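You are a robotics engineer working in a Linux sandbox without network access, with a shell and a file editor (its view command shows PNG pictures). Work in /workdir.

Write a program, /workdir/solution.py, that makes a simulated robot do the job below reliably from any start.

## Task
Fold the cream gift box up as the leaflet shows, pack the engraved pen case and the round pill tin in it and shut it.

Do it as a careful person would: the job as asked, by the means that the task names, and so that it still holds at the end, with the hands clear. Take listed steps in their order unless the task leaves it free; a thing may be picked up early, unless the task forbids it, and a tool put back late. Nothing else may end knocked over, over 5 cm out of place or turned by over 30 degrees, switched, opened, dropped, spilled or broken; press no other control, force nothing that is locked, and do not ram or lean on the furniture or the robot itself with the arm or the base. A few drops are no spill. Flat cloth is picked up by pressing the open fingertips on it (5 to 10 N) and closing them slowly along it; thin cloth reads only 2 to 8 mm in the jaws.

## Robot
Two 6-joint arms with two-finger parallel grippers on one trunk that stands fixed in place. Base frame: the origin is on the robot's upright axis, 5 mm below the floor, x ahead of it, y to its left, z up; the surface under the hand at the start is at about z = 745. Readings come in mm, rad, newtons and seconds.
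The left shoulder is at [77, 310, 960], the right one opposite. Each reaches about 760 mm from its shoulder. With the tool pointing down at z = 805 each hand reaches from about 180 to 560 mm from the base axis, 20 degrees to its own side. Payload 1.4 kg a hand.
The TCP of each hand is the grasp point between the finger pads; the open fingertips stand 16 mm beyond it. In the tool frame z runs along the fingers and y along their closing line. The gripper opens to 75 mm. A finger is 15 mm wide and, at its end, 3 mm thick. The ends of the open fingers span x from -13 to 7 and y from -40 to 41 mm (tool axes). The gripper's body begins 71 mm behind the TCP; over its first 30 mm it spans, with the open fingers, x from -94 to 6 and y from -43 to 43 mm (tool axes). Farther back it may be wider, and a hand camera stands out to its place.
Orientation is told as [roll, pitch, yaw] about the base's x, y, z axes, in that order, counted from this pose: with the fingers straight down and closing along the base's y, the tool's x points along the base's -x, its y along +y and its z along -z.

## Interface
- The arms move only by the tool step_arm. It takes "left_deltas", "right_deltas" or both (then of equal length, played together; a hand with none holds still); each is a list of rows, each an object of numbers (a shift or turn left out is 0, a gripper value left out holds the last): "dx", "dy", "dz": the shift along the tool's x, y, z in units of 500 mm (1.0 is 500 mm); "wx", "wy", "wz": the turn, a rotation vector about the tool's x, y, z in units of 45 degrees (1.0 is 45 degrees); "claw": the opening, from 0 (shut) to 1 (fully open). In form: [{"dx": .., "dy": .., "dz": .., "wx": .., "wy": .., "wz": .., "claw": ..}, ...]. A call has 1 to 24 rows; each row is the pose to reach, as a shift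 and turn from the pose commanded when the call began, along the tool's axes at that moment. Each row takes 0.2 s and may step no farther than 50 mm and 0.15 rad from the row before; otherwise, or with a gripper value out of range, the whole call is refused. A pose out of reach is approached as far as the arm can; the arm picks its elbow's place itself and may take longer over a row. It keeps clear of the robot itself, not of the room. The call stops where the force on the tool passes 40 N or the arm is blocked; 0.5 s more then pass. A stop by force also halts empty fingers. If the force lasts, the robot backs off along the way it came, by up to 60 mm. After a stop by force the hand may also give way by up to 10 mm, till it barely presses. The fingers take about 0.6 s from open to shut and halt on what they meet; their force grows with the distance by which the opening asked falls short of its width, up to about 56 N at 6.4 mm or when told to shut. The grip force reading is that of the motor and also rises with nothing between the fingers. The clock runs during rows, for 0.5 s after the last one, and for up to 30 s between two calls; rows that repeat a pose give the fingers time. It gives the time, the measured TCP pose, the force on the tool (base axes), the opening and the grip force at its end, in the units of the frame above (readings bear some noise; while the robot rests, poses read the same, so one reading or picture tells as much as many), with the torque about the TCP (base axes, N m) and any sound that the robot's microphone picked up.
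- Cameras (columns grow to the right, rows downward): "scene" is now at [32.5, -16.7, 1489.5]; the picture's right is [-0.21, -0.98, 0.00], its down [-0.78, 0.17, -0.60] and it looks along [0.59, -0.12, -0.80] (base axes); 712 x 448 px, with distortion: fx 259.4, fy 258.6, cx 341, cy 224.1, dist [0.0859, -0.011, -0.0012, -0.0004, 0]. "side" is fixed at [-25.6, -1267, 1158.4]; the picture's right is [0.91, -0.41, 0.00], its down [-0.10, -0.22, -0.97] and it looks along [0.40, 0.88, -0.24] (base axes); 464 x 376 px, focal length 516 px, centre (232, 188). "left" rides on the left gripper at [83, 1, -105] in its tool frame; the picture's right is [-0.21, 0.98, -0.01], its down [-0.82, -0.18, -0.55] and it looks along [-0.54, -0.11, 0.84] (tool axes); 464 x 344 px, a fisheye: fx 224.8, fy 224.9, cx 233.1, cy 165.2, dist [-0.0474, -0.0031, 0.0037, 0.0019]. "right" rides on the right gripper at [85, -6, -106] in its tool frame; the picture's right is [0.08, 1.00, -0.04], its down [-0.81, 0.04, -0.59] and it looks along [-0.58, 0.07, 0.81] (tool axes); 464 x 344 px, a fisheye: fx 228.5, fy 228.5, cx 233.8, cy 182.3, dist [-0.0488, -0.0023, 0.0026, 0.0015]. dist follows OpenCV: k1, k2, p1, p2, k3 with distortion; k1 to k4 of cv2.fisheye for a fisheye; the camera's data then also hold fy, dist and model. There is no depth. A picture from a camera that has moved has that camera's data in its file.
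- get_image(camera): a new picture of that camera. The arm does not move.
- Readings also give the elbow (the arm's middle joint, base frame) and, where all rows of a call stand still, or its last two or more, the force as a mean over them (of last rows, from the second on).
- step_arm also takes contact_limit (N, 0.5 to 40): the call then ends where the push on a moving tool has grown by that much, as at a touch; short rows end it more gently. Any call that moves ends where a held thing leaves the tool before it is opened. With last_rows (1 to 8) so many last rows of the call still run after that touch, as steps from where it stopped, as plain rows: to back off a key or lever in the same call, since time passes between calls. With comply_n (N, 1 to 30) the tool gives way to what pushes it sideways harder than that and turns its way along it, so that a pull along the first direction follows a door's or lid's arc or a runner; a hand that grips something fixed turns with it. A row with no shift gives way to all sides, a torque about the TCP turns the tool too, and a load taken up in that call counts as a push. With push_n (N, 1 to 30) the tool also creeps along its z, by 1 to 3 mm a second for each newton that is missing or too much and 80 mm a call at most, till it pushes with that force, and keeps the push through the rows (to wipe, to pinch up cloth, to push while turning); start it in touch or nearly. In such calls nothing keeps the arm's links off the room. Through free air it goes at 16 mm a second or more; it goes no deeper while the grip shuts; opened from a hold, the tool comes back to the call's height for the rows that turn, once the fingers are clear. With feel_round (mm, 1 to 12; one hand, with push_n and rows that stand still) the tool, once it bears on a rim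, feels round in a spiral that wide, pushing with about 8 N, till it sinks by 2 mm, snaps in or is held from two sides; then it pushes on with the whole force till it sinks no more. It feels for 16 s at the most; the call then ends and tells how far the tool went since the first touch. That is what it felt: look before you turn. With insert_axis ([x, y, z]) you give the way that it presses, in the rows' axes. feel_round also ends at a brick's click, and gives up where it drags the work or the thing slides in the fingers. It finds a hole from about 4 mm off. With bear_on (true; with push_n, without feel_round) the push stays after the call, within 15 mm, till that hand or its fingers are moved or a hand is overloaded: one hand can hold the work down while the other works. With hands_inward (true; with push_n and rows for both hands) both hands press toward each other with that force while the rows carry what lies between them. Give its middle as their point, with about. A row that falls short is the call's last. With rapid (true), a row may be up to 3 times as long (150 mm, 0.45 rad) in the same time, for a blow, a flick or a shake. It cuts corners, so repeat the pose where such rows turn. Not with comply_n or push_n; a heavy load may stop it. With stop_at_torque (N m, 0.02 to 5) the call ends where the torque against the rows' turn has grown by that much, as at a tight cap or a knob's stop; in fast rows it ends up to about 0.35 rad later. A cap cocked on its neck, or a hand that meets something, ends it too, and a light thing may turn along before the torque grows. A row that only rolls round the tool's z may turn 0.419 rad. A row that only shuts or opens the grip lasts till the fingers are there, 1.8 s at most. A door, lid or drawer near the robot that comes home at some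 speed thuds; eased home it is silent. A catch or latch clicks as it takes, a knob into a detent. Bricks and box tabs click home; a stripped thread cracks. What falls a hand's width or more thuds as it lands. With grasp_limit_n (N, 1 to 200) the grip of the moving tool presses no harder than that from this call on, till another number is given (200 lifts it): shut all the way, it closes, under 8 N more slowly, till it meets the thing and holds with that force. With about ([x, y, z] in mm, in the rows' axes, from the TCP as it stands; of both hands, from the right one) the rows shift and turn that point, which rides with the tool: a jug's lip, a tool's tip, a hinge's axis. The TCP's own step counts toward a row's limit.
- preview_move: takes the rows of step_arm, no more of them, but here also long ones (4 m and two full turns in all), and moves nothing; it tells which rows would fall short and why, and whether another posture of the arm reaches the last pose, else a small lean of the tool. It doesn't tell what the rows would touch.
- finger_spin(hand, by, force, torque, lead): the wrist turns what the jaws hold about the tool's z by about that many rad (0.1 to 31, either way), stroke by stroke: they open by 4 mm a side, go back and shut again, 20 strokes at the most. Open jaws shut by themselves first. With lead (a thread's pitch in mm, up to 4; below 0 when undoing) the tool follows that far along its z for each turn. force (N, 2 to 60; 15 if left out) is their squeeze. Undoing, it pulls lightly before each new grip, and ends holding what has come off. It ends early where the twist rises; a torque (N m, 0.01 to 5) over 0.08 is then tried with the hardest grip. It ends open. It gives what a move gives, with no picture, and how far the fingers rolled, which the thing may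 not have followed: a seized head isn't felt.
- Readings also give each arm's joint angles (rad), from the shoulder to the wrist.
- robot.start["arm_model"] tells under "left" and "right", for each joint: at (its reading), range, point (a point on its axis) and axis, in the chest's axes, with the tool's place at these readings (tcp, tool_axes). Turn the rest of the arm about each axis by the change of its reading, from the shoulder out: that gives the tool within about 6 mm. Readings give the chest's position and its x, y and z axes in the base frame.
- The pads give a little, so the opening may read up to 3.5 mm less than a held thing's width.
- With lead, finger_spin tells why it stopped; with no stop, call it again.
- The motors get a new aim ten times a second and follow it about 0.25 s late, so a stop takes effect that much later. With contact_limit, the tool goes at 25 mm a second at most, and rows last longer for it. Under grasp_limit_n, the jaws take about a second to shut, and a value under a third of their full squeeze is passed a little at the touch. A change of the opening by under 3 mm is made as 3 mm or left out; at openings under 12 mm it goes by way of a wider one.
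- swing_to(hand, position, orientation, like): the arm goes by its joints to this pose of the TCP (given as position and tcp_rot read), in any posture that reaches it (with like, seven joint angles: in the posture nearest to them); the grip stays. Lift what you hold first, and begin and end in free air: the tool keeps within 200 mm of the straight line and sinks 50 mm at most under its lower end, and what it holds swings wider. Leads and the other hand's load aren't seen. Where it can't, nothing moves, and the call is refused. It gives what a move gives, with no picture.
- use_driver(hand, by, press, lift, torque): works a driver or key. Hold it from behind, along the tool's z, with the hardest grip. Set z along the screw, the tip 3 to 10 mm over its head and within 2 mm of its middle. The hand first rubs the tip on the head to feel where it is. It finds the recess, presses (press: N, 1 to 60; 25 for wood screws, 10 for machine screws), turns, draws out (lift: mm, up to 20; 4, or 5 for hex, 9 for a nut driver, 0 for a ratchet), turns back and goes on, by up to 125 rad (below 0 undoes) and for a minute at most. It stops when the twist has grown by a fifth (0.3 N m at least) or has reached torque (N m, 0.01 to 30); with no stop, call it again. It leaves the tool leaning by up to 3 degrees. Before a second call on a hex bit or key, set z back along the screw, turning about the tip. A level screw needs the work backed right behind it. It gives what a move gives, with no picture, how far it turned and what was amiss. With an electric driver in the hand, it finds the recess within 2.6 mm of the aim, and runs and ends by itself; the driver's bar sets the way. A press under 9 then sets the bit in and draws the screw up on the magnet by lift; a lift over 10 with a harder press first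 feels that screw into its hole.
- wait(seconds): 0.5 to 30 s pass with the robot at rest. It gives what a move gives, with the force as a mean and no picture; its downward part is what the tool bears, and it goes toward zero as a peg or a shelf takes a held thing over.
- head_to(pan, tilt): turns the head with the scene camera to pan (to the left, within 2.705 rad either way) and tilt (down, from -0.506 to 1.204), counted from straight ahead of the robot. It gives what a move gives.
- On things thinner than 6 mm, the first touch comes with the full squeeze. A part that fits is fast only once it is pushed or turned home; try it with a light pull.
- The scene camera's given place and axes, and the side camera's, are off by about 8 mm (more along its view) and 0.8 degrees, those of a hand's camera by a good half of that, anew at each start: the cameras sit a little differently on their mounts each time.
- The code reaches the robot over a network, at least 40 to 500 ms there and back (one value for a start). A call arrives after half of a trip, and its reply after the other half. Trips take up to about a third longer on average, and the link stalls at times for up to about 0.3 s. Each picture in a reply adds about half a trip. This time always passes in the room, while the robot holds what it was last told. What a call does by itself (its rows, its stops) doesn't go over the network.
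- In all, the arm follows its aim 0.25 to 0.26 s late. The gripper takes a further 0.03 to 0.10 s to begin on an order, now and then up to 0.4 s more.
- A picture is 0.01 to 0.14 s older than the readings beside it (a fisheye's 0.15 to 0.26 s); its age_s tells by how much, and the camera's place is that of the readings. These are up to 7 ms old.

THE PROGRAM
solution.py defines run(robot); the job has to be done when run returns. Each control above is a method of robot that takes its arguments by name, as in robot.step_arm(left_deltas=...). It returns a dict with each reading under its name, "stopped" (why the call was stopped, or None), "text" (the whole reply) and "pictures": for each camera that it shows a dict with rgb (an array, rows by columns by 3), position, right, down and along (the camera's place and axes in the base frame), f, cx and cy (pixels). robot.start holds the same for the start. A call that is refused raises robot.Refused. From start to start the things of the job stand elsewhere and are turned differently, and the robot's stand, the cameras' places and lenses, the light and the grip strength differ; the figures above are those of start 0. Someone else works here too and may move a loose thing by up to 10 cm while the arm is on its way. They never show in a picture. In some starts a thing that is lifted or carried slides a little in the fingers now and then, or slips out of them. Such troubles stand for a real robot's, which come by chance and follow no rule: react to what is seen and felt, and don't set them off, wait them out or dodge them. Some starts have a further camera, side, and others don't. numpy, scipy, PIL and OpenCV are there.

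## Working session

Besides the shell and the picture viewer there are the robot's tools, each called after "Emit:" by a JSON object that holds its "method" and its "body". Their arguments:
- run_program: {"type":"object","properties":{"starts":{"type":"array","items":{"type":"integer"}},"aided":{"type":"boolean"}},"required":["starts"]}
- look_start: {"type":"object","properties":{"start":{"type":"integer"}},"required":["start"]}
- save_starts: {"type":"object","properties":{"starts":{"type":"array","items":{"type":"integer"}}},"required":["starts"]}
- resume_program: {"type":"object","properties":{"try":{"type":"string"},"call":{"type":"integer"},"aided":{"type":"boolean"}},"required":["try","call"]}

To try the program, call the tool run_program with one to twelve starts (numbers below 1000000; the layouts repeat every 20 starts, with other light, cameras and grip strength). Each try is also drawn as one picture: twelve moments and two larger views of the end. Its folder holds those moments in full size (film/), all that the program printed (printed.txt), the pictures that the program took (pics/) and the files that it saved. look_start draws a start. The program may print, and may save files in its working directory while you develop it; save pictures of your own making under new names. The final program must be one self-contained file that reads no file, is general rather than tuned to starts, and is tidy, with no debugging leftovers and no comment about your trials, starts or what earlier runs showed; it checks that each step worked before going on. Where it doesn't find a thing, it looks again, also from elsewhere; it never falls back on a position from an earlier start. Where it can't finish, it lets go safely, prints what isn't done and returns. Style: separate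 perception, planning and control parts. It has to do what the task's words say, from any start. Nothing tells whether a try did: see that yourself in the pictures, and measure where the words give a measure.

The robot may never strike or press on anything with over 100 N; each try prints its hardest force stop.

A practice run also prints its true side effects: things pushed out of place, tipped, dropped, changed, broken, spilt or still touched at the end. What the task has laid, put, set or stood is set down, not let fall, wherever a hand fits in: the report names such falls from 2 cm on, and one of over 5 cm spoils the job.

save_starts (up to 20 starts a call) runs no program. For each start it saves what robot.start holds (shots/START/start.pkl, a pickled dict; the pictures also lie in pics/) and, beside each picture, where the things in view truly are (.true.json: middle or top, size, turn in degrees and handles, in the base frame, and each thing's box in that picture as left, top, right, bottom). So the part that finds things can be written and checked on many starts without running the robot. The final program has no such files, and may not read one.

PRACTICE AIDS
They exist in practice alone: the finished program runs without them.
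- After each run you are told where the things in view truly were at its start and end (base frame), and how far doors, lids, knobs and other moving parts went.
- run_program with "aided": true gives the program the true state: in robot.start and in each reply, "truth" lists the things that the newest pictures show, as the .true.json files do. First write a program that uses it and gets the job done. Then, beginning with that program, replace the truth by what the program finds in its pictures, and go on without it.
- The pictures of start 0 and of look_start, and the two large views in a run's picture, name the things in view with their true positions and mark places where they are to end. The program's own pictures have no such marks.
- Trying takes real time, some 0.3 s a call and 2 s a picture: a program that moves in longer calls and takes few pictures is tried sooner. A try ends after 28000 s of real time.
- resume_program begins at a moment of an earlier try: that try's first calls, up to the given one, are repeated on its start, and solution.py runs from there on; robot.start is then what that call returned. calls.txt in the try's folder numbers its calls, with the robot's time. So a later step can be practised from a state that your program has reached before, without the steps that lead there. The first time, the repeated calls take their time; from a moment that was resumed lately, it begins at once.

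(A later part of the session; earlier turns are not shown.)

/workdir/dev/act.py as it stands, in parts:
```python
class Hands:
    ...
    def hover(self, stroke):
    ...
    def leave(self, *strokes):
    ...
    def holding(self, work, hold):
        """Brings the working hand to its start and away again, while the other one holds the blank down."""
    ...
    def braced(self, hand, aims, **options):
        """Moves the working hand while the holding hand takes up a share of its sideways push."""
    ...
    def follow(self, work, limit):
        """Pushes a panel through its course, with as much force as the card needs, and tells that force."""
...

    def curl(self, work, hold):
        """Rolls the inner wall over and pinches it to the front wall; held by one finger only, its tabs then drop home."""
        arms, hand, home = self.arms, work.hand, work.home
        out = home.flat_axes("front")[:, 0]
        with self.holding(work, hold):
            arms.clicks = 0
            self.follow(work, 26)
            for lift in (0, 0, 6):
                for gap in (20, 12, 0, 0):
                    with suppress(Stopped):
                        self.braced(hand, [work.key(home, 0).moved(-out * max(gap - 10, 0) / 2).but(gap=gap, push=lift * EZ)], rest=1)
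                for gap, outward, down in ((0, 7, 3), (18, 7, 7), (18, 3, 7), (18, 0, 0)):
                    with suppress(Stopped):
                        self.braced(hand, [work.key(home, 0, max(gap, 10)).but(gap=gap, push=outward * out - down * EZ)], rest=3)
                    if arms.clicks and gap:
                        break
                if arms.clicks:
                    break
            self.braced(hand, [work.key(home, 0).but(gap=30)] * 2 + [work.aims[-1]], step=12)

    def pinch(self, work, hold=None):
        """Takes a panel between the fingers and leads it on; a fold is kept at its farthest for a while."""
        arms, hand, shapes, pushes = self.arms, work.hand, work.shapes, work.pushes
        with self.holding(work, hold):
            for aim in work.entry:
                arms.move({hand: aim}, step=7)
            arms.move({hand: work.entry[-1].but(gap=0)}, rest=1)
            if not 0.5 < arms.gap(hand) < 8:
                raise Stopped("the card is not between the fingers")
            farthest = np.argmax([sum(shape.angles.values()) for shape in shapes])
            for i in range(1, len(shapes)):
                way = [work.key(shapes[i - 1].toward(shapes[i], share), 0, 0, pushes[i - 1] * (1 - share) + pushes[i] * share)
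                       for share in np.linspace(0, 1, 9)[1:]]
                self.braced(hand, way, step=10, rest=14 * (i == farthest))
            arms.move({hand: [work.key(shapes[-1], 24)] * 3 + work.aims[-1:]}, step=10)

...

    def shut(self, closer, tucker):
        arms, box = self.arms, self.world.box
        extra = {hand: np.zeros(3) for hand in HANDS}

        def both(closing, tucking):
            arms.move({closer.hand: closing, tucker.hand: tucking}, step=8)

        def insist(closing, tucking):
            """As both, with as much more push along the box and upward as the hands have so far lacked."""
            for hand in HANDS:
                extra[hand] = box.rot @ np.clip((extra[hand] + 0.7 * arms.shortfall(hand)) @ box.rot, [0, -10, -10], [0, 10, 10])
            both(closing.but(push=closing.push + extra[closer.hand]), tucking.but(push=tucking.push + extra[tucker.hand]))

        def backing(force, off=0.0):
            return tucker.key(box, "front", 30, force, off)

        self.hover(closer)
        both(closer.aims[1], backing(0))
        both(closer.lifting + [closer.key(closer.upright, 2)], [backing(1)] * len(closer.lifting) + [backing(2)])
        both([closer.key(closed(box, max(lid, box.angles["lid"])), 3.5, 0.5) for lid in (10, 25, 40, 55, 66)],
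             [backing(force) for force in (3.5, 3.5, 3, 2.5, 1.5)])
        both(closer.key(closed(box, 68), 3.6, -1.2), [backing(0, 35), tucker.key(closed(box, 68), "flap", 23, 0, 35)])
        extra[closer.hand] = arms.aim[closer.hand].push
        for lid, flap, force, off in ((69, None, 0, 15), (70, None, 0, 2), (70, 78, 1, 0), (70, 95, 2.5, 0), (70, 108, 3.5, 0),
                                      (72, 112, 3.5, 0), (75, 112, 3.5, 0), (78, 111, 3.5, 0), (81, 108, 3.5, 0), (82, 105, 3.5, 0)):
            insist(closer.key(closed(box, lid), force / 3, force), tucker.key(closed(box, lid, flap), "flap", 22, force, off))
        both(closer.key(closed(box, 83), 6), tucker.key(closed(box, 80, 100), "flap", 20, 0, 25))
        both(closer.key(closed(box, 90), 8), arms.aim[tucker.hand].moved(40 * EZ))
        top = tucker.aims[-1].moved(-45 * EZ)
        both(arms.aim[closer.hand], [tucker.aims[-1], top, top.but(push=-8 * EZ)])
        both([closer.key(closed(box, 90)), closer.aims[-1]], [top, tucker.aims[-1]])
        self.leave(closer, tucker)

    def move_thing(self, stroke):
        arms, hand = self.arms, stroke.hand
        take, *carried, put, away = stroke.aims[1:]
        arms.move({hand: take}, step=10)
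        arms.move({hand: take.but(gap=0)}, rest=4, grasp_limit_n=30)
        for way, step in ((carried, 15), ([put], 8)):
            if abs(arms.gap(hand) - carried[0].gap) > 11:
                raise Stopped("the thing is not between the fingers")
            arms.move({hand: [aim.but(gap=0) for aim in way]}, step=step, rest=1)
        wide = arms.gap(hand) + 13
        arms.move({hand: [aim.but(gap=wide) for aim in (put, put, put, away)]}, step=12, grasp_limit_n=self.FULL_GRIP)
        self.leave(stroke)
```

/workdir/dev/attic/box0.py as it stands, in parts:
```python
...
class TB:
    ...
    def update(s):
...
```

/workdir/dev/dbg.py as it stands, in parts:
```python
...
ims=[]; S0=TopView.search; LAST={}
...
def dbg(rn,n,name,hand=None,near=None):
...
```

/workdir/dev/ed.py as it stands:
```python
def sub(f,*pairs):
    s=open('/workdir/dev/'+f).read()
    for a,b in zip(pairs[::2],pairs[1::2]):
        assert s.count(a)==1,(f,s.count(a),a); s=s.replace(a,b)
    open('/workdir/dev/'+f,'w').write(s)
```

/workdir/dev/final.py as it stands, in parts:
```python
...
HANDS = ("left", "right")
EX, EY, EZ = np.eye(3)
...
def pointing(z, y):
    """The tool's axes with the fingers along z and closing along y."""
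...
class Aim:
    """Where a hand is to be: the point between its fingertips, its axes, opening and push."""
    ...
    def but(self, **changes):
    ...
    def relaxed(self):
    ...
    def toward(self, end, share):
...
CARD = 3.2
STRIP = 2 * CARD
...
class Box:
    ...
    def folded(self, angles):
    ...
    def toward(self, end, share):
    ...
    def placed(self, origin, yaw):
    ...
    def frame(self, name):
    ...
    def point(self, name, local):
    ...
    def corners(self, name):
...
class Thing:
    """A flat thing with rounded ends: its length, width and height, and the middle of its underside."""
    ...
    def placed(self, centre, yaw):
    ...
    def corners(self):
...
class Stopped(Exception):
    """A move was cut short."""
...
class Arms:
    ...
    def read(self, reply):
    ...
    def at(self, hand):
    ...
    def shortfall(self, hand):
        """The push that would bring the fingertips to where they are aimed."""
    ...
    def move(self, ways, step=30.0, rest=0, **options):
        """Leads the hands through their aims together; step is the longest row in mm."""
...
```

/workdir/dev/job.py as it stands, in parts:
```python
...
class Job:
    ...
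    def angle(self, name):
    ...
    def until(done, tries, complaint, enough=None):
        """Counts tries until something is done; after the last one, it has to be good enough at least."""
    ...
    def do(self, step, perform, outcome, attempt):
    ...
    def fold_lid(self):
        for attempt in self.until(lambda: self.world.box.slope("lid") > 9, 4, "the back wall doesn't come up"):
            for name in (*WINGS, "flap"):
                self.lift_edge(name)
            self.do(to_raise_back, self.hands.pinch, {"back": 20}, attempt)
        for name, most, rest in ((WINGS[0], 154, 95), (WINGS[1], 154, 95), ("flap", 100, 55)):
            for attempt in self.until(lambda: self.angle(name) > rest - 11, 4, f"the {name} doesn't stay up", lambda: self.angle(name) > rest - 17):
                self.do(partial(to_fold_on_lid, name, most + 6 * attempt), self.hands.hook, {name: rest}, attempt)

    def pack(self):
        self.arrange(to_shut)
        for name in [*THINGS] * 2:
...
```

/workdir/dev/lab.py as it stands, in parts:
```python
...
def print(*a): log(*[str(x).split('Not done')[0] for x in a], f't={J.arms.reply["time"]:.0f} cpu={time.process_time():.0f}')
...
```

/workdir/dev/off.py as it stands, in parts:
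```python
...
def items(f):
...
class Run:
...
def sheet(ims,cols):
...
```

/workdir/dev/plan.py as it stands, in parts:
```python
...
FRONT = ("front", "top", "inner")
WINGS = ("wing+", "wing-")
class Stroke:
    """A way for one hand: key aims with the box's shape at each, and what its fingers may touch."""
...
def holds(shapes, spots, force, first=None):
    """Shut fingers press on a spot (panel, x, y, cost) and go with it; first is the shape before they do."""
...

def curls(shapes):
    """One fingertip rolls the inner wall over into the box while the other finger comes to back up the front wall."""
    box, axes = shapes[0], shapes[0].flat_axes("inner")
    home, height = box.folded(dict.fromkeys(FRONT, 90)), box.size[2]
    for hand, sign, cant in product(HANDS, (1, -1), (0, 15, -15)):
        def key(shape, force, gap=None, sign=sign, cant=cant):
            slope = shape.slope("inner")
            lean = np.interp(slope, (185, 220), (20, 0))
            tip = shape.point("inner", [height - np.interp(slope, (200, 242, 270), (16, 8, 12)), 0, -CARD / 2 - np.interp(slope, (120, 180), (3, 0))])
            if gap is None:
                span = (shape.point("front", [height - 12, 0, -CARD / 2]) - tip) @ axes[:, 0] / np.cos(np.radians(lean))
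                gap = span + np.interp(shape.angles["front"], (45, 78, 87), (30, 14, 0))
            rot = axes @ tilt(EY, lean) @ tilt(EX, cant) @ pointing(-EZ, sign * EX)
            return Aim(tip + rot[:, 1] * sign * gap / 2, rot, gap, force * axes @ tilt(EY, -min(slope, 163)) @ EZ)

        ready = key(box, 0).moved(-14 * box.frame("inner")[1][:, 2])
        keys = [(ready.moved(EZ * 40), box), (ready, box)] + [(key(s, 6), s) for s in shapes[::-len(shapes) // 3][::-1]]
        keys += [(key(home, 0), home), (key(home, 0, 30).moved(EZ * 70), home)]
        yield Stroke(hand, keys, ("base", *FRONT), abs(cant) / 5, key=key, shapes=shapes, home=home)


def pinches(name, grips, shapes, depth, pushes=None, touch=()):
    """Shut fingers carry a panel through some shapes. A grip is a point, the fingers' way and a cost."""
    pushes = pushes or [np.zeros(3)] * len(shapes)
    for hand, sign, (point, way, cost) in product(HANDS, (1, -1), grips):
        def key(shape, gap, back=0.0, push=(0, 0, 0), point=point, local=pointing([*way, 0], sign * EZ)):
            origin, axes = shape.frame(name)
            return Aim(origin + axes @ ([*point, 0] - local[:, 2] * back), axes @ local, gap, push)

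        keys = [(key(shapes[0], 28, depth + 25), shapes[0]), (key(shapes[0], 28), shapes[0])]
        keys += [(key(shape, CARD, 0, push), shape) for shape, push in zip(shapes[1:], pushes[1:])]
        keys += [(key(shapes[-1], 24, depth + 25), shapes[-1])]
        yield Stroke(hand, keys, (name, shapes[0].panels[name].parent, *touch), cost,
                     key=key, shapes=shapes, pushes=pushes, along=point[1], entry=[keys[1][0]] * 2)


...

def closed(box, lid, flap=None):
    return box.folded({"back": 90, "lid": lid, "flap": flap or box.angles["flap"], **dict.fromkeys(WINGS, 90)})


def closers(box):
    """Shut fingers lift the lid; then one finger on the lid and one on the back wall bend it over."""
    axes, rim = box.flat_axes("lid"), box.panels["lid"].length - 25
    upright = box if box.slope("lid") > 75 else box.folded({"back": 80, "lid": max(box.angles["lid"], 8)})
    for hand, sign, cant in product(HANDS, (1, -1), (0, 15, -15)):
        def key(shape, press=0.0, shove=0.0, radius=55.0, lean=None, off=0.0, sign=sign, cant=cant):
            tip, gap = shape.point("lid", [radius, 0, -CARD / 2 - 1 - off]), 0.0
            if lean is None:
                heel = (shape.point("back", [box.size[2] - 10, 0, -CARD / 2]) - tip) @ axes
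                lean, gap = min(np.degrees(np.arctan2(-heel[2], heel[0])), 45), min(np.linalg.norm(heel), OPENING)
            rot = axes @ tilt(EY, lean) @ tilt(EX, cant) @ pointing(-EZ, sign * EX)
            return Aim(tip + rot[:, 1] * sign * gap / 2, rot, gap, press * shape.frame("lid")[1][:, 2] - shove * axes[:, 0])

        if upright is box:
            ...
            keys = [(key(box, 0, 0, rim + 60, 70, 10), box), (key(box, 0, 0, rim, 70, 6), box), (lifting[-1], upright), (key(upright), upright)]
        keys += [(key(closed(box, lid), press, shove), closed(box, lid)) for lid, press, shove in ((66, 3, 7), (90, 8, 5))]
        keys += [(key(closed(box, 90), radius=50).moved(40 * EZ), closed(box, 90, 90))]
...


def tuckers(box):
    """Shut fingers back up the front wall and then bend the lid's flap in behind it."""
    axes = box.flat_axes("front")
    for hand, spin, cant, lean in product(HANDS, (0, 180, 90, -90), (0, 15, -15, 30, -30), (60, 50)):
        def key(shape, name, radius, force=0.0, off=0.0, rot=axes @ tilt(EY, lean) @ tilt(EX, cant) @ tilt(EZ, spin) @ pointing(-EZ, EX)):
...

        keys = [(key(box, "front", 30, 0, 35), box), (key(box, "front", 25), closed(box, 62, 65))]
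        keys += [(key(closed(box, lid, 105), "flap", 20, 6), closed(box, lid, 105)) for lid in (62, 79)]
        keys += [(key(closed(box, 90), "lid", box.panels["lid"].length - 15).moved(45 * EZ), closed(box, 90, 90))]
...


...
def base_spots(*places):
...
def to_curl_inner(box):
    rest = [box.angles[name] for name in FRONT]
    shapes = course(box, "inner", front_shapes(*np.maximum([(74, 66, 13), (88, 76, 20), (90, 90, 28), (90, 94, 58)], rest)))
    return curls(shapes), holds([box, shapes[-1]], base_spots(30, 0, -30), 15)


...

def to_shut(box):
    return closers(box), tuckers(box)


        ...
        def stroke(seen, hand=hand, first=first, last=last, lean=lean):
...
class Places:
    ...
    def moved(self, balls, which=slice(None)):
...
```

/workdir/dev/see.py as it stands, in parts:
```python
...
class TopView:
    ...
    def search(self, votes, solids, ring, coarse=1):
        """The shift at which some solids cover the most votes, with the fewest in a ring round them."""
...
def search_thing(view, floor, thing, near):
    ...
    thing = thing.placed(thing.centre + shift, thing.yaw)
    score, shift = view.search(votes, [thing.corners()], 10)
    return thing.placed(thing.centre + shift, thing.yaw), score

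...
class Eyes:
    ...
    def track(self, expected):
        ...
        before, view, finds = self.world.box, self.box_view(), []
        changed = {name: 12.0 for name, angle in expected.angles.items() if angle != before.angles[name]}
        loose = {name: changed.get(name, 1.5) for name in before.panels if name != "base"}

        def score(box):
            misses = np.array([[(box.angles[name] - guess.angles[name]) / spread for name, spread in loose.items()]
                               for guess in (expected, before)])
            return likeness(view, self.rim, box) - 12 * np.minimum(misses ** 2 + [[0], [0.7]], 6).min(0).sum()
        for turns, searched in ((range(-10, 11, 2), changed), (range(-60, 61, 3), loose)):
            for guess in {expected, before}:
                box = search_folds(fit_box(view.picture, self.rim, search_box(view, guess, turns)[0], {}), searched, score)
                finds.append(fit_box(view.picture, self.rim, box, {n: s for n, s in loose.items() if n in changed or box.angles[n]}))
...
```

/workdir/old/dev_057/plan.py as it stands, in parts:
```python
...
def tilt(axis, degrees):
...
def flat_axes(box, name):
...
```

View /tmp/a.png

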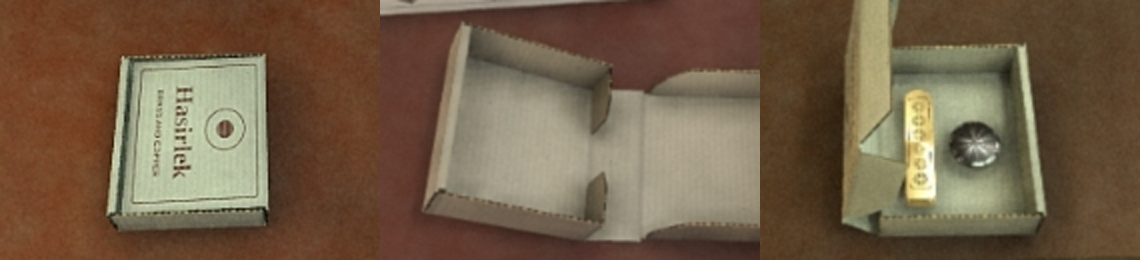

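```bash
cd /workdir/dev && python tr.py 065:2 677 696 lr back lid flap w+ w- be+ be- top box | cut -c1-150; echo; python tr.py 065:17 740 757 lr back lid flap w+ w- be+ be- box | cut -c1-150; echo;  python tr.py 065:5 706 712 lr back lid flap w+ w- be+ be- box | cut -c1-150
```

```text
677 79,7,53,89,87,90,90,80 b0,-3,0/0 | 0,84,31 e0,0,-1 f0,-1,0 g0 | -1,-104,174 e-1,14,95 f-1,2,-1 g0 
678 84,6,53,89,87,90,90,80 b0,-4,0/0 | -3,82,31 e-3,-1,0 f0,-1,1 g0 | 0,-114,83 e0,3,4 f0,1,0 g66 
679 90,62,53,89,87,90,90,80 b0,-5,0/0 | -1,81,31 e-1,-2,0 f-1,0,1 g0 | 0,-60,55 e0,-2,0 f0,3,-4 g63 
680 90,67,53,89,87,90,90,80 b0,-5,0/0 | 1,113,94 e1,-2,-1 f0,1,0 g0 | 0,-60,52 e0,-2,-3 f0,0,-3 g63 
681 90,68,53,89,87,90,90,80 b0,-5,0/0 | 1,97,91 e1,1,-1 f0,0,0 g0 | 0,-58,52 e0,-1,-3 f0,0,-2 g63 
682 90,68,53,89,87,90,90,80 b0,-5,0/0 | -1,85,88 e-1,1,-1 f0,0,0 g0 | 0,-60,52 e0,-3,-2 f0,1,-3 g63 
683 90,69,65,89,87,90,90,80 b0,-5,0/0 | 0,77,84 e0,2,1 f0,-2,0 g0 | -1,-59,51 e-1,-1,-3 f0,1,-1 g63 
684 90,70,82,89,87,90,90,80 b0,-5,0/0 | 0,70,81 e0,1,0 f-1,-4,0 g0 | -1,-58,52 e-1,-1,-2 f0,3,-2 g63 
685 87,74,87,89,87,90,90,80 b0,-5,0/0 | -1,65,81 e-1,0,2 f0,-5,-1 g0 | 0,-60,52 e0,-3,-2 f0,4,-2 g63 
686 86,78,86,89,87,89,89,80 b0,-5,0/0 | 0,64,77 e0,0,4 f0,-6,-2 g0 | 0,-61,49 e0,-4,-4 f0,5,-1 g63 
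687 86,79,85,89,87,89,89,80 b0,-5,0/0 | 0,68,66 e0,2,0 f0,-6,-2 g0 | -1,-61,49 e-1,-4,-3 f0,5,-2 g60 
688 87,78,91,89,87,89,89,80 b0,-5,0/0 | -1,68,60 e-1,2,2 f0,-6,-2 g0 | -1,-59,50 e-1,-3,-1 f0,5,-2 g60 
689 90,78,99,89,87,90,90,80 b0,-5,0/0 | 0,68,49 e0,0,-1 f0,-6,-2 g0 | -1,-57,48 e-1,-1,-1 f0,5,-1 g60 
690 90,78,100,89,87,90,90,80 b0,-5,0/0 | 0,68,49 e0,-1,1 f0,-5,-2 g0 | 0,-57,48 e0,-1,0 f0,5,-2 g60 
691 87,86,91,89,87,89,89,80 b1,-1,0/0 | 1,98,56 e1,2,1 f0,-1,-1 g0 | 1,-57,44 e1,-2,-4 f0,1,-6 g60 
692 87,95,84,89,88,90,89,80 b1,-1,0/0 | 1,97,94 e1,1,-1 f0,0,0 g0 | 1,-56,38 e1,-1,-7 f0,0,-7 g58 
693 87,95,84,88,88,90,89,81 b1,-1,0/0 | -3,58,41 e-3,1,-9 f0,1,-6 g0 | 1,-56,37 e1,-1,-7 f0,0,-7 g58 
694 87,95,84,88,88,89,89,81 b1,-1,0/0 | -1,54,95 e-1,-2,0 f-1,1,1 g0 | 0,-59,82 e0,-1,-3 f0,0,0 g54 
695 87,95,84,88,88,89,89,81 b1,-1,0/0 | -1,54,95 e-1,-2,0 f-1,1,1 g0 | 19,-495,374 e0,0,8 f1,0,-3 g54 

740 84,6,54,88,85,89,89 b0,-2,0/0 | 1,-116,87 e1,5,1 f0,0,0 g65 | 2,85,30 e2,-1,-1 f1,-1,1 g0 
741 90,62,54,88,88,90,90 b0,-3,0/0 | -1,-60,63 e-1,0,1 f0,3,-4 g62 | 2,85,32 e2,-1,1 f0,-1,0 g0 
742 90,66,54,88,88,90,90 b0,-3,0/0 | -2,-60,61 e-2,-1,-1 f0,1,-4 g62 | -4,116,104 e-4,-1,2 f1,0,0 g0 
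743 90,68,54,88,88,90,90 b0,-3,0/0 | -1,-60,59 e-1,0,-2 f0,1,-4 g62 | 1,98,97 e1,1,-3 f1,0,0 g0 
744 90,70,54,88,88,90,90 b0,-3,0/0 | -1,-59,58 e-1,0,-2 f0,0,-3 g62 | 1,84,96 e1,-1,-1 f1,1,1 g0 
745 90,72,61,88,88,90,90 b0,-3,0/0 | -1,-60,57 e-1,0,-3 f0,0,-2 g62 | 0,79,93 e0,1,2 f0,-1,0 g0 
746 89,73,79,88,88,90,90 b0,-3,0/0 | 0,-60,57 e0,-1,-4 f0,1,-1 g62 | 0,72,89 e0,1,1 f0,-4,-1 g0 
747 86,77,85,88,88,89,89 b0,-4,0/0 | -1,-63,56 e-1,-4,-4 f0,3,0 g62 | 0,66,87 e0,-1,0 f0,-4,-1 g0 
748 86,78,82,88,88,89,89 b0,-6,0/0 | -1,-64,57 e-1,-5,-3 f0,4,-1 g62 | -1,65,87 e-1,-1,5 f0,-4,-2 g0 
749 86,78,81,88,88,89,89 b0,-6,0/0 | 0,-64,57 e0,-5,-1 f0,4,-1 g62 | -1,65,86 e-1,-2,12 f0,-5,-4 g0 
750 86,78,81,88,88,89,89 b0,-6,0/0 | 0,-64,59 e0,-6,2 f0,6,-4 g60 | -1,66,85 e-1,-3,19 f0,-6,-8 g0 
751 86,78,81,88,88,89,89 b0,-6,0/0 | -1,-64,60 e-1,-6,4 f0,8,-6 g59 | -1,66,84 e-1,-4,26 f-1,-8,-12 g0 
752 86,78,81,88,88,89,89 b0,-6,0/0 | -1,-64,60 e-1,-6,5 f0,9,-8 g59 | -2,66,83 e-2,-5,28 f-1,-9,-15 g0 
753 90,84,53,88,88,90,90 b0,-6,0/0 | 0,-61,50 e0,-3,-4 f0,1,-6 g59 | -1,97,63 e-1,-1,1 f0,0,0 g0 
754 90,86,39,88,88,90,90 b0,-6,0/0 | -1,-61,51 e-1,-4,0 f0,1,-10 g59 | 0,97,102 e0,-1,-1 f0,1,0 g0 
755 90,88,9,88,88,90,90 b0,-6,0/0 | -1,-61,50 e-1,-4,-2 f0,1,-9 g59 | 0,57,58 e0,-2,2 f1,1,-8 g0 
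756 86,76,28,88,88,89,89 b0,-5,0/0 | 1,-59,90 e1,0,-2 f0,0,0 g53 | 1,55,106 e1,-3,5 f0,0,-1 g0 
757 86,76,28,88,88,89,89 b0,-5,0/0 | -14,-470,375 e1,-1,4 f-1,0,-1 g53 | 1,55,106 e1,-3,5 f0,0,-1 g0 

706 84,6,56,89,85,89,90 b1,-2,0/0 | -2,88,32 e-2,-1,0 f0,-1,0 g0 | 0,-120,89 e0,5,5 f0,0,0 g65 
707 91,40,56,88,85,92,92 b3,4,0/0 | 0,93,30 e0,3,-1 f0,-3,0 g0 | 4,-70,80 e4,-6,19 f0,8,-11 g62 
708 91,40,56,88,85,93,93 b3,17,0/0 | 0,120,102 e0,0,-2 f0,0,0 g0 | 5,-59,79 e5,5,19 f0,2,-9 g62 
709 91,40,56,87,85,93,93 b3,17,0/0 | 0,100,101 e0,0,0 f0,0,0 g0 | 5,-59,78 e5,5,19 f0,3,-12 g62 
710 91,40,56,87,85,93,93 b5,20,0/0 | 0,89,98 e0,0,0 f0,0,0 g0 | 6,-56,78 e6,7,19 f0,4,-16 g62 
711 91,40,56,87,85,93,93 b5,28,0/0 | 0,80,95 e0,-1,3 f0,-1,0 g0 | 6,-48,77 e6,15,18 f0,4,-13 g62 
712 91,40,56,87,85,93,93 b5,28,0/0 | 0,70,93 e0,-5,4 f0,-1,0 g0 | 7,-48,78 e7,15,19 f0,4,-14 g62 
```

```bash
cd /workdir/dev && python tr.py 065:2 414 441 l front top inner fe+ | cut -c1-100; echo; python tr.py 065:17 403 411 r front top inner fe+ fe- box | cut -c1-100; sed -n '/^def search_folds/,/^def unlike/p' see.py | head -42
```

```text
414 65,74,22,90 | -3,89,50 e-3,1,-2 f0,0,-1 g49 
415 75,76,23,102 | -3,80,44 e-3,0,1 f1,-1,-2 g52 
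416 82,77,25,111 | -3,70,42 e-3,0,2 f1,-1,-5 g42 
417 89,74,30,118 | -2,65,41 e-2,0,9 f3,-2,-12 g38 
418 89,72,32,117 | -3,66,41 e-3,1,13 f3,-2,-12 g38 
419 89,73,31,117 | -3,66,41 e-3,1,12 f3,-2,-14 g37 
420 89,73,31,116 | -3,66,41 e-3,0,12 f3,-3,-16 g37 
421 90,72,32,116 | -3,66,40 e-3,1,11 f3,-3,-17 g37 
422 90,72,33,115 | -3,65,40 e-3,0,11 f3,-4,-18 g36 
423 90,71,34,114 | -3,65,40 e-3,0,12 f3,-4,-20 g36 
424 90,70,36,114 | -4,65,39 e-4,-1,11 f3,-4,-21 g36 
425 90,70,37,113 | -3,64,39 e-3,-1,11 f3,-5,-23 g36 
426 90,69,39,112 | -3,64,38 e-3,-1,11 f3,-6,-25 g36 
427 91,68,42,111 | -3,64,37 e-3,-2,11 f2,-6,-25 g36 
428 91,67,44,110 | -4,64,36 e-4,-2,10 f3,-6,-28 g36 
429 91,66,45,110 | -5,64,33 e-5,-2,8 f2,-7,-27 g36 
430 91,64,48,109 | -6,65,32 e-6,-2,9 f2,-7,-29 g36 
431 91,63,51,108 | -6,65,31 e-6,-2,11 f3,-7,-31 g35 
432 91,62,53,108 | -6,65,30 e-6,-2,10 f3,-8,-32 g35 
433 91,59,59,106 | -7,66,29 e-7,-2,10 f3,-8,-33 g34 
434 88,81,71,89 | -14,68,-1 e-14,0,-19 f-1,-6,-13 g31 
435 89,84,80,90 | -12,73,1 e-12,0,-12 f1,2,6 g21 
436 90,70,105,90 | -13,77,3 e-13,-1,-11 f1,1,6 g13 
437 90,71,110,90 | -12,78,3 e-12,0,-10 f0,1,6 g9 
438 90,71,110,90 | -12,78,3 e-12,0,-10 f0,1,6 g9 
439 90,71,110,90 | -15,82,2 e-15,3,-12 f0,8,4 g8 
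440 90,73,106,90 | -13,78,3 e-13,-5,-11 f0,9,0 g18 stopped in row 2 (right hand): the force on the t
441 90,74,106,90 | -13,87,3 e-13,4,-11 f0,3,-2 g19 

403 91,79,22,108,113 b1,-1,0/0 | -1,63,43 e-1,-1,10 f0,-5,-20 g43 
404 91,77,26,108,112 b1,-1,0/0 | -2,63,43 e-2,-2,10 f0,-6,-22 g43 
405 91,76,28,108,111 b1,-1,0/0 | -1,63,42 e-1,-2,11 f1,-6,-24 g42 
406 91,74,33,107,109 b1,-1,0/0 | -1,63,42 e-1,-2,11 f1,-7,-27 g42 
407 91,71,38,107,108 b1,-1,0/0 | 0,63,40 e0,-2,9 f0,-7,-27 g42 
408 91,69,43,106,106 b1,-1,0/0 | -1,62,39 e-1,-4,11 f0,-8,-29 g41 
409 91,64,57,103,103 b1,-1,0/0 | -1,64,35 e-1,-2,8 f0,-8,-27 g39 
410 89,96,49,90,90 b3,8,1/0 | 3,76,3 e3,9,-22 f0,-7,-15 g39 stopped in row 2 (right hand): the held 
411 82,81,35,89,89 b0,6,0/0 | -1,71,2 e-5,-4,-1 f1,1,1 g55 
def search_folds(box, loose, score):
    """Tries each crease at all its angles, the loosest first and in the finest steps."""
    for name in sorted(loose, key=loose.get, reverse=True) * 2:
        angles = np.r_[box.angles[name], np.arange(least(name), 115, 4 if loose[name] > 5 else 8)]
        box = max((box.folded({name: angle}) for angle in angles), key=score)
    return box


def fit_box(picture, rim, box, loose):
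    """Brings the box's edges onto the picture's."""
    spread = np.r_[15, 15, 0.08, list(loose.values())]

    def shape(x):
        x = x * spread
        angles = {name: max(box.angles[name] + change, least(name) - 3) for name, change in zip(loose, x[3:])}
        return box.placed(box.origin + [x[0], x[1], 0], box.yaw + x[2]).folded(angles)

    x = np.zeros(len(spread))
    for reach in (4, 3, 2, 1.5):
        edges = Edges(rim, shape(x), picture, reach)
        x = fit(lambda x, edges=edges: edges.misses(rim.points(shape(x))), x, reach / 2, 2)
    return shape(x)


def unlike(rgb, colour, darkest, brightest):
```

```bash
cd /workdir/dev && python tr.py 065:2 436 441 r front | cut -c1-100; python - <<'E'
from ed import sub
def cut(f,a,b,new):
    s=open(f).read(); i=s.index(a); j=s.index(b,i); open(f,'w').write(s[:i]+new+s[j:])
open('ed.py','a').write('''

def cut(f,a,b,new):
    s=open(f).read(); i=s.index(a); j=s.index(b,i); open(f,'w').write(s[:i]+new+s[j:])
''')
cut('plan.py','def curls(','def pinches(','''def curls(shapes):
    """One fingertip rolls the inner wall over into the box, once the other has the front wall upright."""
    box, axes = shapes[0], shapes[0].flat_axes("inner")
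    home, height = box.folded(dict.fromkeys(FRONT, 90)), box.size[2]
    upright = min(shape.slope("inner") for shape in shapes if shape.angles["front"] > 89.9)
    for hand, sign, cant, steepest in product(HANDS, (1, -1), (0, 15, -15), (39, 31)):
        def key(shape, force, gap=None, sign=sign, cant=cant, steepest=steepest):
            slope = shape.slope("inner")
            radius = height - np.interp(slope, (200, 242, 270), (16, 8, 12))
            tip = shape.point("inner", [radius, 0, -CARD / 2 - np.interp(slope, (160, 190), (3, 0))])
            heel = (shape.point("front", [height - 12, 0, -CARD / 2]) - tip) @ axes
            lean = np.clip(np.degrees(np.arctan2(-heel[2], heel[0])), 0, steepest)
            if gap is None:
                gap = heel[0] / np.cos(np.radians(lean)) + np.interp(shape.angles["front"], (45, 70, 80), (30, 8, 0))
            rot = axes @ tilt(EY, lean) @ tilt(EX, cant) @ pointing(-EZ, sign * EX)
            down = np.interp(slope - upright, (0, 20), (0, 1))
            push = axes @ [force * (0.85 * down - 1) - min(force, 2.5) * down, 0, -force * down]
            return Aim(tip + rot[:, 1] * sign * gap / 2, rot, gap, push)

        ready = key(box, 0).moved(-14 * box.frame("inner")[1][:, 2])
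        keys = [(ready.moved(EZ * 40), box), (ready, box)] + [(key(s, 5), s) for s in shapes[::-len(shapes) // 3][::-1]]
        keys += [(key(home, 0), home), (key(home, 0, 30).moved(EZ * 70), home)]
        yield Stroke(hand, keys, ("base", *FRONT), abs(cant) / 5 + 39 - steepest, key=key, shapes=shapes, home=home)


''')
sub('plan.py','[(74, 66, 13), (88, 76, 20), (90, 90, 28), (90, 94, 58)]','[(70, 62, 12), (90, 56, 12), (90, 90, 28), (90, 94, 58)]')
cut('act.py','    def curl(','    def pinch(','''    def curl(self, work, hold):
        """Rolls the inner wall over and pinches it to the front wall; held by one finger only, its tabs then drop home."""
        arms, hand, home = self.arms, work.hand, work.home
        shut, out = work.key(home, 0), home.flat_axes("front")[:, 0]
        pinching = [shut.moved(-out * max(gap - 10, 0) / 2).but(gap=gap) for gap in (20, 12, 0, 0)]
        easing = [work.key(home, 0, max(gap, 10)).but(gap=gap, push=outward * out - down * EZ)
                  for gap, outward, down in ((0, 7, 3), (18, 7, 7), (18, 3, 7))]
        with self.holding(work, hold):
            arms.clicks = 0
            self.follow(work, 20)
            for aim in (pinching + easing) * 2:
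                if not arms.clicks:
                    with suppress(Stopped):
                        self.braced(hand, [aim], rest=2)
            self.braced(hand, [shut.but(gap=30)] * 2 + [work.aims[-1]], step=12)
            if not arms.clicks:
                self.press_tabs(hand, shut.but(tip=home.point("top", [STRIP / 2, 0, -CARD]), gap=0))

    def press_tabs(self, hand, top):
        """Presses on the front wall's top until its tabs click, unless the wall gives way."""
        self.arms.move({hand: [top.moved(20 * EZ), top]}, step=8)
        for force in (7, 14, 20, 25):
            self.arms.move({hand: top.but(push=-force * EZ)}, rest=3)
            if self.arms.clicks or self.arms.at(hand).tip[2] < top.tip[2] - 9:
                break
        self.arms.move({hand: [top, top.moved(30 * EZ)]}, step=10)

    def level(self, stroke):
        """Tips the box's body back onto the table."""
        way = [stroke.key(stroke.first.toward(stroke.shapes[0], share), 2 * share) for share in np.linspace(0, 1, 4)]
        self.arms.move({stroke.hand: way + stroke.aims[:1]}, step=6)
        self.leave(stroke)

''')
sub('plan.py','def to_shut(box):','''def to_level(box):
    return [holds([box.folded({"base": 0})], base_spots(10, -20, 40), 2, box)]


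def to_shut(box):''')
sub('job.py','''self.hands.hook, {name: rest}, attempt)
''','''self.hands.hook, {name: rest}, attempt)
                for retry in self.until(lambda: self.angle("base") > -8, 3, "the box stays tipped up"):
                    self.do(to_level, self.hands.level, {"base": 0}, retry)
''','((WINGS[0], 154, 95), (WINGS[1], 154, 95), ("flap", 100, 55))','((WINGS[0], 169, 97), (WINGS[1], 169, 97), ("flap", 104, 57))',
'most + 6 * attempt','most + 3 * attempt')
sub('see.py','''        loose = {name: changed.get(name, 1.5) for name in before.panels if name != "base"}
''','''        loose = {name: changed.get(name, 1.5) for name in before.panels if name != "base"}
        guesses = {expected, before}
        if 12 < before.slope("lid") < 45:
            guesses |= {guess.folded({"base": -guess.angles["back"]}) for guess in guesses if not guess.angles["base"]}
''','if angle != before.angles[name]}','if name != "base" and angle != before.angles[name]}',
'for guess in {expected, before}:\n                box = search','for guess in guesses:\n                box = search',
'''        return box.placed(box.origin + [x[0], x[1], 0], box.yaw + x[2]).folded(angles)''',
'''        if box.angles["base"] and "back" in angles:
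            angles["base"] = -angles["back"]
        return box.placed(box.origin + [x[0], x[1], 0], box.yaw + x[2]).folded(angles)''',
'''    score, shift = view.search(votes, [thing.corners()], 10)
    return''','''    tries = [Thing(thing.size * scale, thing.centre, thing.yaw) for scale in (0.94, 1.0, 1.06)]
    (score, shift), thing = max(((view.search(votes, [t.corners()], 10), t) for t in tries), key=lambda t: t[0][0])
    return''')
# shutting
sub('plan.py','''def closed(box, lid, flap=None):
    return box.folded({"back": 90, "lid": lid, "flap"''','''def closed(box, lid, flap=None, back=90):
    """The box with its lid turned by some degrees from upright."""
    return box.folded({"back": back, "lid": lid + 90 - back, "flap"''',
'def closers(box):','''def tucking(box):
    """Where the flap is pushed, the lid's angle while the flap is bent in, and its angle once the flap is caught."""
    flap, lid = box.panels["flap"].length, box.panels["lid"].length
    return flap - 14, *np.degrees(np.arccos(np.array([flap + 21, flap - 13]) / lid))


def closers(box):''',
'''(key(closed(box, lid, 105), "flap", 20, 6), closed(box, lid, 105)) for lid in (62, 79)]''','''(key(closed(box, lid, 105), "flap", radius, 5), closed(box, lid, 105)) for lid in lids]''',
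'''    axes = box.flat_axes("front")
    for hand, spin''','''    axes, (radius, *lids) = box.flat_axes("front"), tucking(box)
    for hand, spin''','((66, 3, 7), (90, 8, 5))','((66, 3, 5), (90, 8, 2))')
cut('act.py','    def shut(','    def move_thing(','''    def shut(self, closer, tucker):
        arms, box = self.arms, self.world.box
        radius, high, low = tucking(box)
        extra = {hand: np.zeros(3) for hand in HANDS}

        def both(closing, bending):
            arms.move({closer.hand: closing, tucker.hand: bending}, step=8)

        def backing(force, off=0.0):
            return tucker.key(box, "front", 30, force, off)

        def bend(lid, flap, force, press, off):
            """Brings lid and flap to their angles, adding the push that the hands have so far lacked."""
            shape = closed(box, lid, flap, max(90 - 1.2 * force, 86.5))
            aims = {closer.hand: closer.key(shape, press, force), tucker.hand: tucker.key(shape, "flap", radius, force, off)}
            arms.move({hand: aim.but(push=aim.push + box.rot @ extra[hand]) for hand, aim in aims.items()}, step=8)
            for hand, most in ((closer.hand, np.array([0, 5, 0])), (tucker.hand, np.array([0, 5, 2]))):
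                extra[hand] = np.clip(extra[hand] + 0.7 * arms.shortfall(hand) @ box.rot, -most, most)
            return np.linalg.norm(((arms.at(tucker.hand).tip - aims[tucker.hand].tip) @ box.rot)[1:])

        def tuck(depth):
            """Bends the flap in and lowers the lid; tells whether the flap has got behind the front wall."""
            for flap, force, press, off in ((None, 0, 2, 14), (None, 0, 2, 2), (76, 2, 0.5, -depth / 2), (92, 3.5, 0, -depth),
                                            (104, 4.5, 1, -depth), (104, 4.5, 1, -depth)):
                bend(high, flap, force, press, off)
            return all(bend(lid, 106, 4.5, 2, -depth) < 8 for lid in np.linspace(high, low, 6)[1:])

        self.hover(closer)
        both(closer.aims[1], backing(0, 3))
        both(closer.lifting + [closer.key(closer.upright, 2)], backing(0.5, 3))
        both([closer.key(closed(box, max(lid, min(box.angles["lid"], high))), 3, 0.5) for lid in (10, 25, 40, 55, high)],
             [backing(force) for force in (3, 3, 2.5, 2, 1)])
        if arms.at(closer.hand).tip[2] > arms.aim[closer.hand].tip[2] + 9:
            raise Stopped("the lid's wings don't go in")
        clear = tucker.key(closed(box, high), "flap", radius, 0, 35)
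        both(closer.key(closed(box, high), 2.5, -1), [backing(0, 35), clear])
        for depth in (4, 9, 13):
            if tuck(depth):
                break
            extra.update({hand: np.zeros(3) for hand in HANDS})
            bend(high, 92, 3.5, 0, -depth)
            both(closer.key(closed(box, high), 2.5, -1), clear)
        else:
            raise Stopped("the flap doesn't go in")
        both(closer.key(closed(box, low + 3, None, 87), 5, 2), arms.aim[tucker.hand].relaxed())
        both(closer.key(closed(box, low + 6, None, 87), 6), tucker.key(closed(box, low, 100), "flap", radius - 6, 0, 25))
        both(closer.key(closed(box, 90), 6), arms.aim[tucker.hand].moved(40 * EZ))
        top = tucker.aims[-1].moved(-45 * EZ)
        both(arms.aim[closer.hand], [tucker.aims[-1], top, top.but(push=-5 * EZ)])
        both([closer.key(closed(box, 90)), closer.aims[-1]], [top, tucker.aims[-1]])
        self.leave(closer, tucker)

''')
E
bash mk; python - <<'E'
exec(open('/workdir/dev/dbg.py').read())
dbg('065:2',652,'pill tin',None,1); dbg('065:17',728,'pill tin',None,1); dbg('064:2',632,'pen case','right'); sheet(ims[:4],2)
R=Run('065:17'); print([(n,R.T[n]['pen case']['centre']) for n in (685,689,691,692,700)])
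E
python tr.py 065:17 690 692 r case
```

```text
436 90 | -3,-31,-2 e-3,-1,-5 f0,0,-14 g0 
437 90 | -4,-32,-2 e-4,-2,-5 f0,0,-14 g0 
438 90 | -4,-32,-2 e-4,-2,-5 f0,0,-14 g0 
439 90 | -5,-32,-3 e-5,-2,-6 f0,-3,-15 g0 
440 90 | -2,-25,3 e-2,5,0 f0,-4,-16 g0 stopped in row 2 (right hand): the force on the tool passed i
441 90 | -5,-30,-2 e-5,0,-5 f0,-3,-13 g0 
065:2 655 True -2,15,-8
065:17 731 True -4,13,-9
064:2 635 True 9,2,-9
[(685, [407.0, -389.0, 746.0]), (689, [407.0, -389.0, 746.0]), (691, [360.0, -410.0, 746.0]), (692, [361.0, -404.0, 746.0]), (700, [361.0, -404.0, 746.0])]
690  -8,324,9/0,0 | -8,321,70 e0,-5,-3 f0,1,2 g60 
691  39,344,9/1,0 | -8,321,19 e0,-4,16 f0,1,-7 g60 
692  38,338,9/3,0 | -10,322,19 e-2,-3,16 f0,0,-7 g0 
```

View /tmp/a.png

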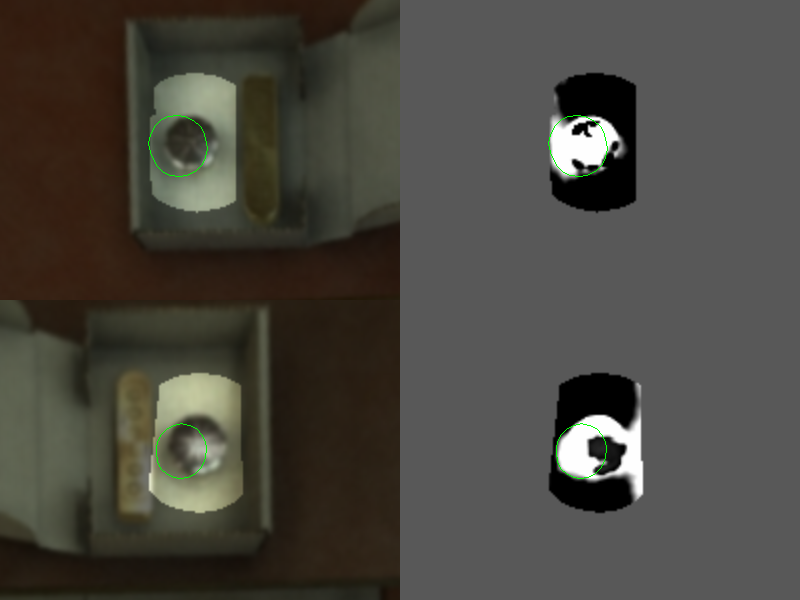

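```bash
cd /workdir/dev && wc -l *.py && cat mk && cat simall && cat dbg.py && cat tth.py
```

```text
   255 act.py
     1 cal_data.py
    47 cam.py
   125 ctl.py
     9 dbg.py
    36 dry.py
     9 ed.py
  2114 final.py
   197 job.py
   186 kin.py
    91 lab.py
    19 mont.py
    68 off.py
   593 plan.py
   472 see.py
   239 shape.py
    62 sim.py
    12 tr.py
    13 tt.py
    18 tth.py
  4566 total
cd /workdir/dev; cat kin.py shape.py cam.py see.py plan.py ctl.py act.py job.py > /workdir/dev/final.py; cat final.py "$@" > ../solution.py
cd /workdir/dev; echo ${@:-$(seq 0 19)} | tr ' ' '\n' | xargs -P2 -I{} sh -c 'python3 sim.py {} > /tmp/sim{}.txt 2>&1'; for i in ${@:-$(seq 0 19)}; do tr '\n' ' ' < /tmp/sim$i.txt | sed 's/The box is folded, packed and shut./OK/; s/Not done.*lid\.//; s/  */ /g'; echo; done
exec(open('/workdir/dev/off.py').read())
ims=[]; S0=TopView.search; LAST={}
def S1(v,votes,*a,**k): LAST.update(v=v,votes=votes); return S0(v,votes,*a,**k)
TopView.search=S1
def dbg(rn,n,name,hand=None,near=None):
    R=Run(rn); n=min(k for k in R.L if k>=n and R.L[k][1]=='get_image' and R.L[k][2]['camera']==(hand or 'scene')); J=R.job(n)
    near=seat(name,J.world.box) if near else J.world.things[name]
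    ok=J.eyes.find_thing(name,hand,near); t=J.world.things[name]; v=LAST['v']; print(rn,n,ok,I(t.centre-R.own(R.T[n][name]['centre'])))
    ims.append(crop(v,near.centre,None,[t])); v.rgb=np.repeat((LAST['votes'][...,None]+1)*127,3,2); v.shown[:]=True; ims.append(crop(v,near.centre,None,[t]))
"""tth.py runs…: finds the things again in logged scene pictures; prints score and error."""
exec(open('/workdir/dev/off.py').read())
import os
_s=search_thing
def search_thing(*a):
    global SC; r=_s(*a); SC=r[1]; return r
def test(J,T,own,hand=None):
    o=[]
    for k in THINGS:
        J.world.things={}; ok=J.eyes.find_thing(k,hand); t=J.world.things.get(k)
        o.append(f'{SC*100:.0f}:'+(I((t.centre-own(T[k]['centre']))[:2]) if ok else 'NO'))
    return ' '.join(o)
if __name__=='__main__':
  for r in sys.argv[1:]:
    R=Run(r); o=[]
    for n in sorted(R.S)[-int(os.environ.get("N",4)):]:
        J=R.job(n); J.world.box=R.truebox(n); o.append(test(J,R.T[n],R.own))
    print(r,*o,sep=' | ')
```

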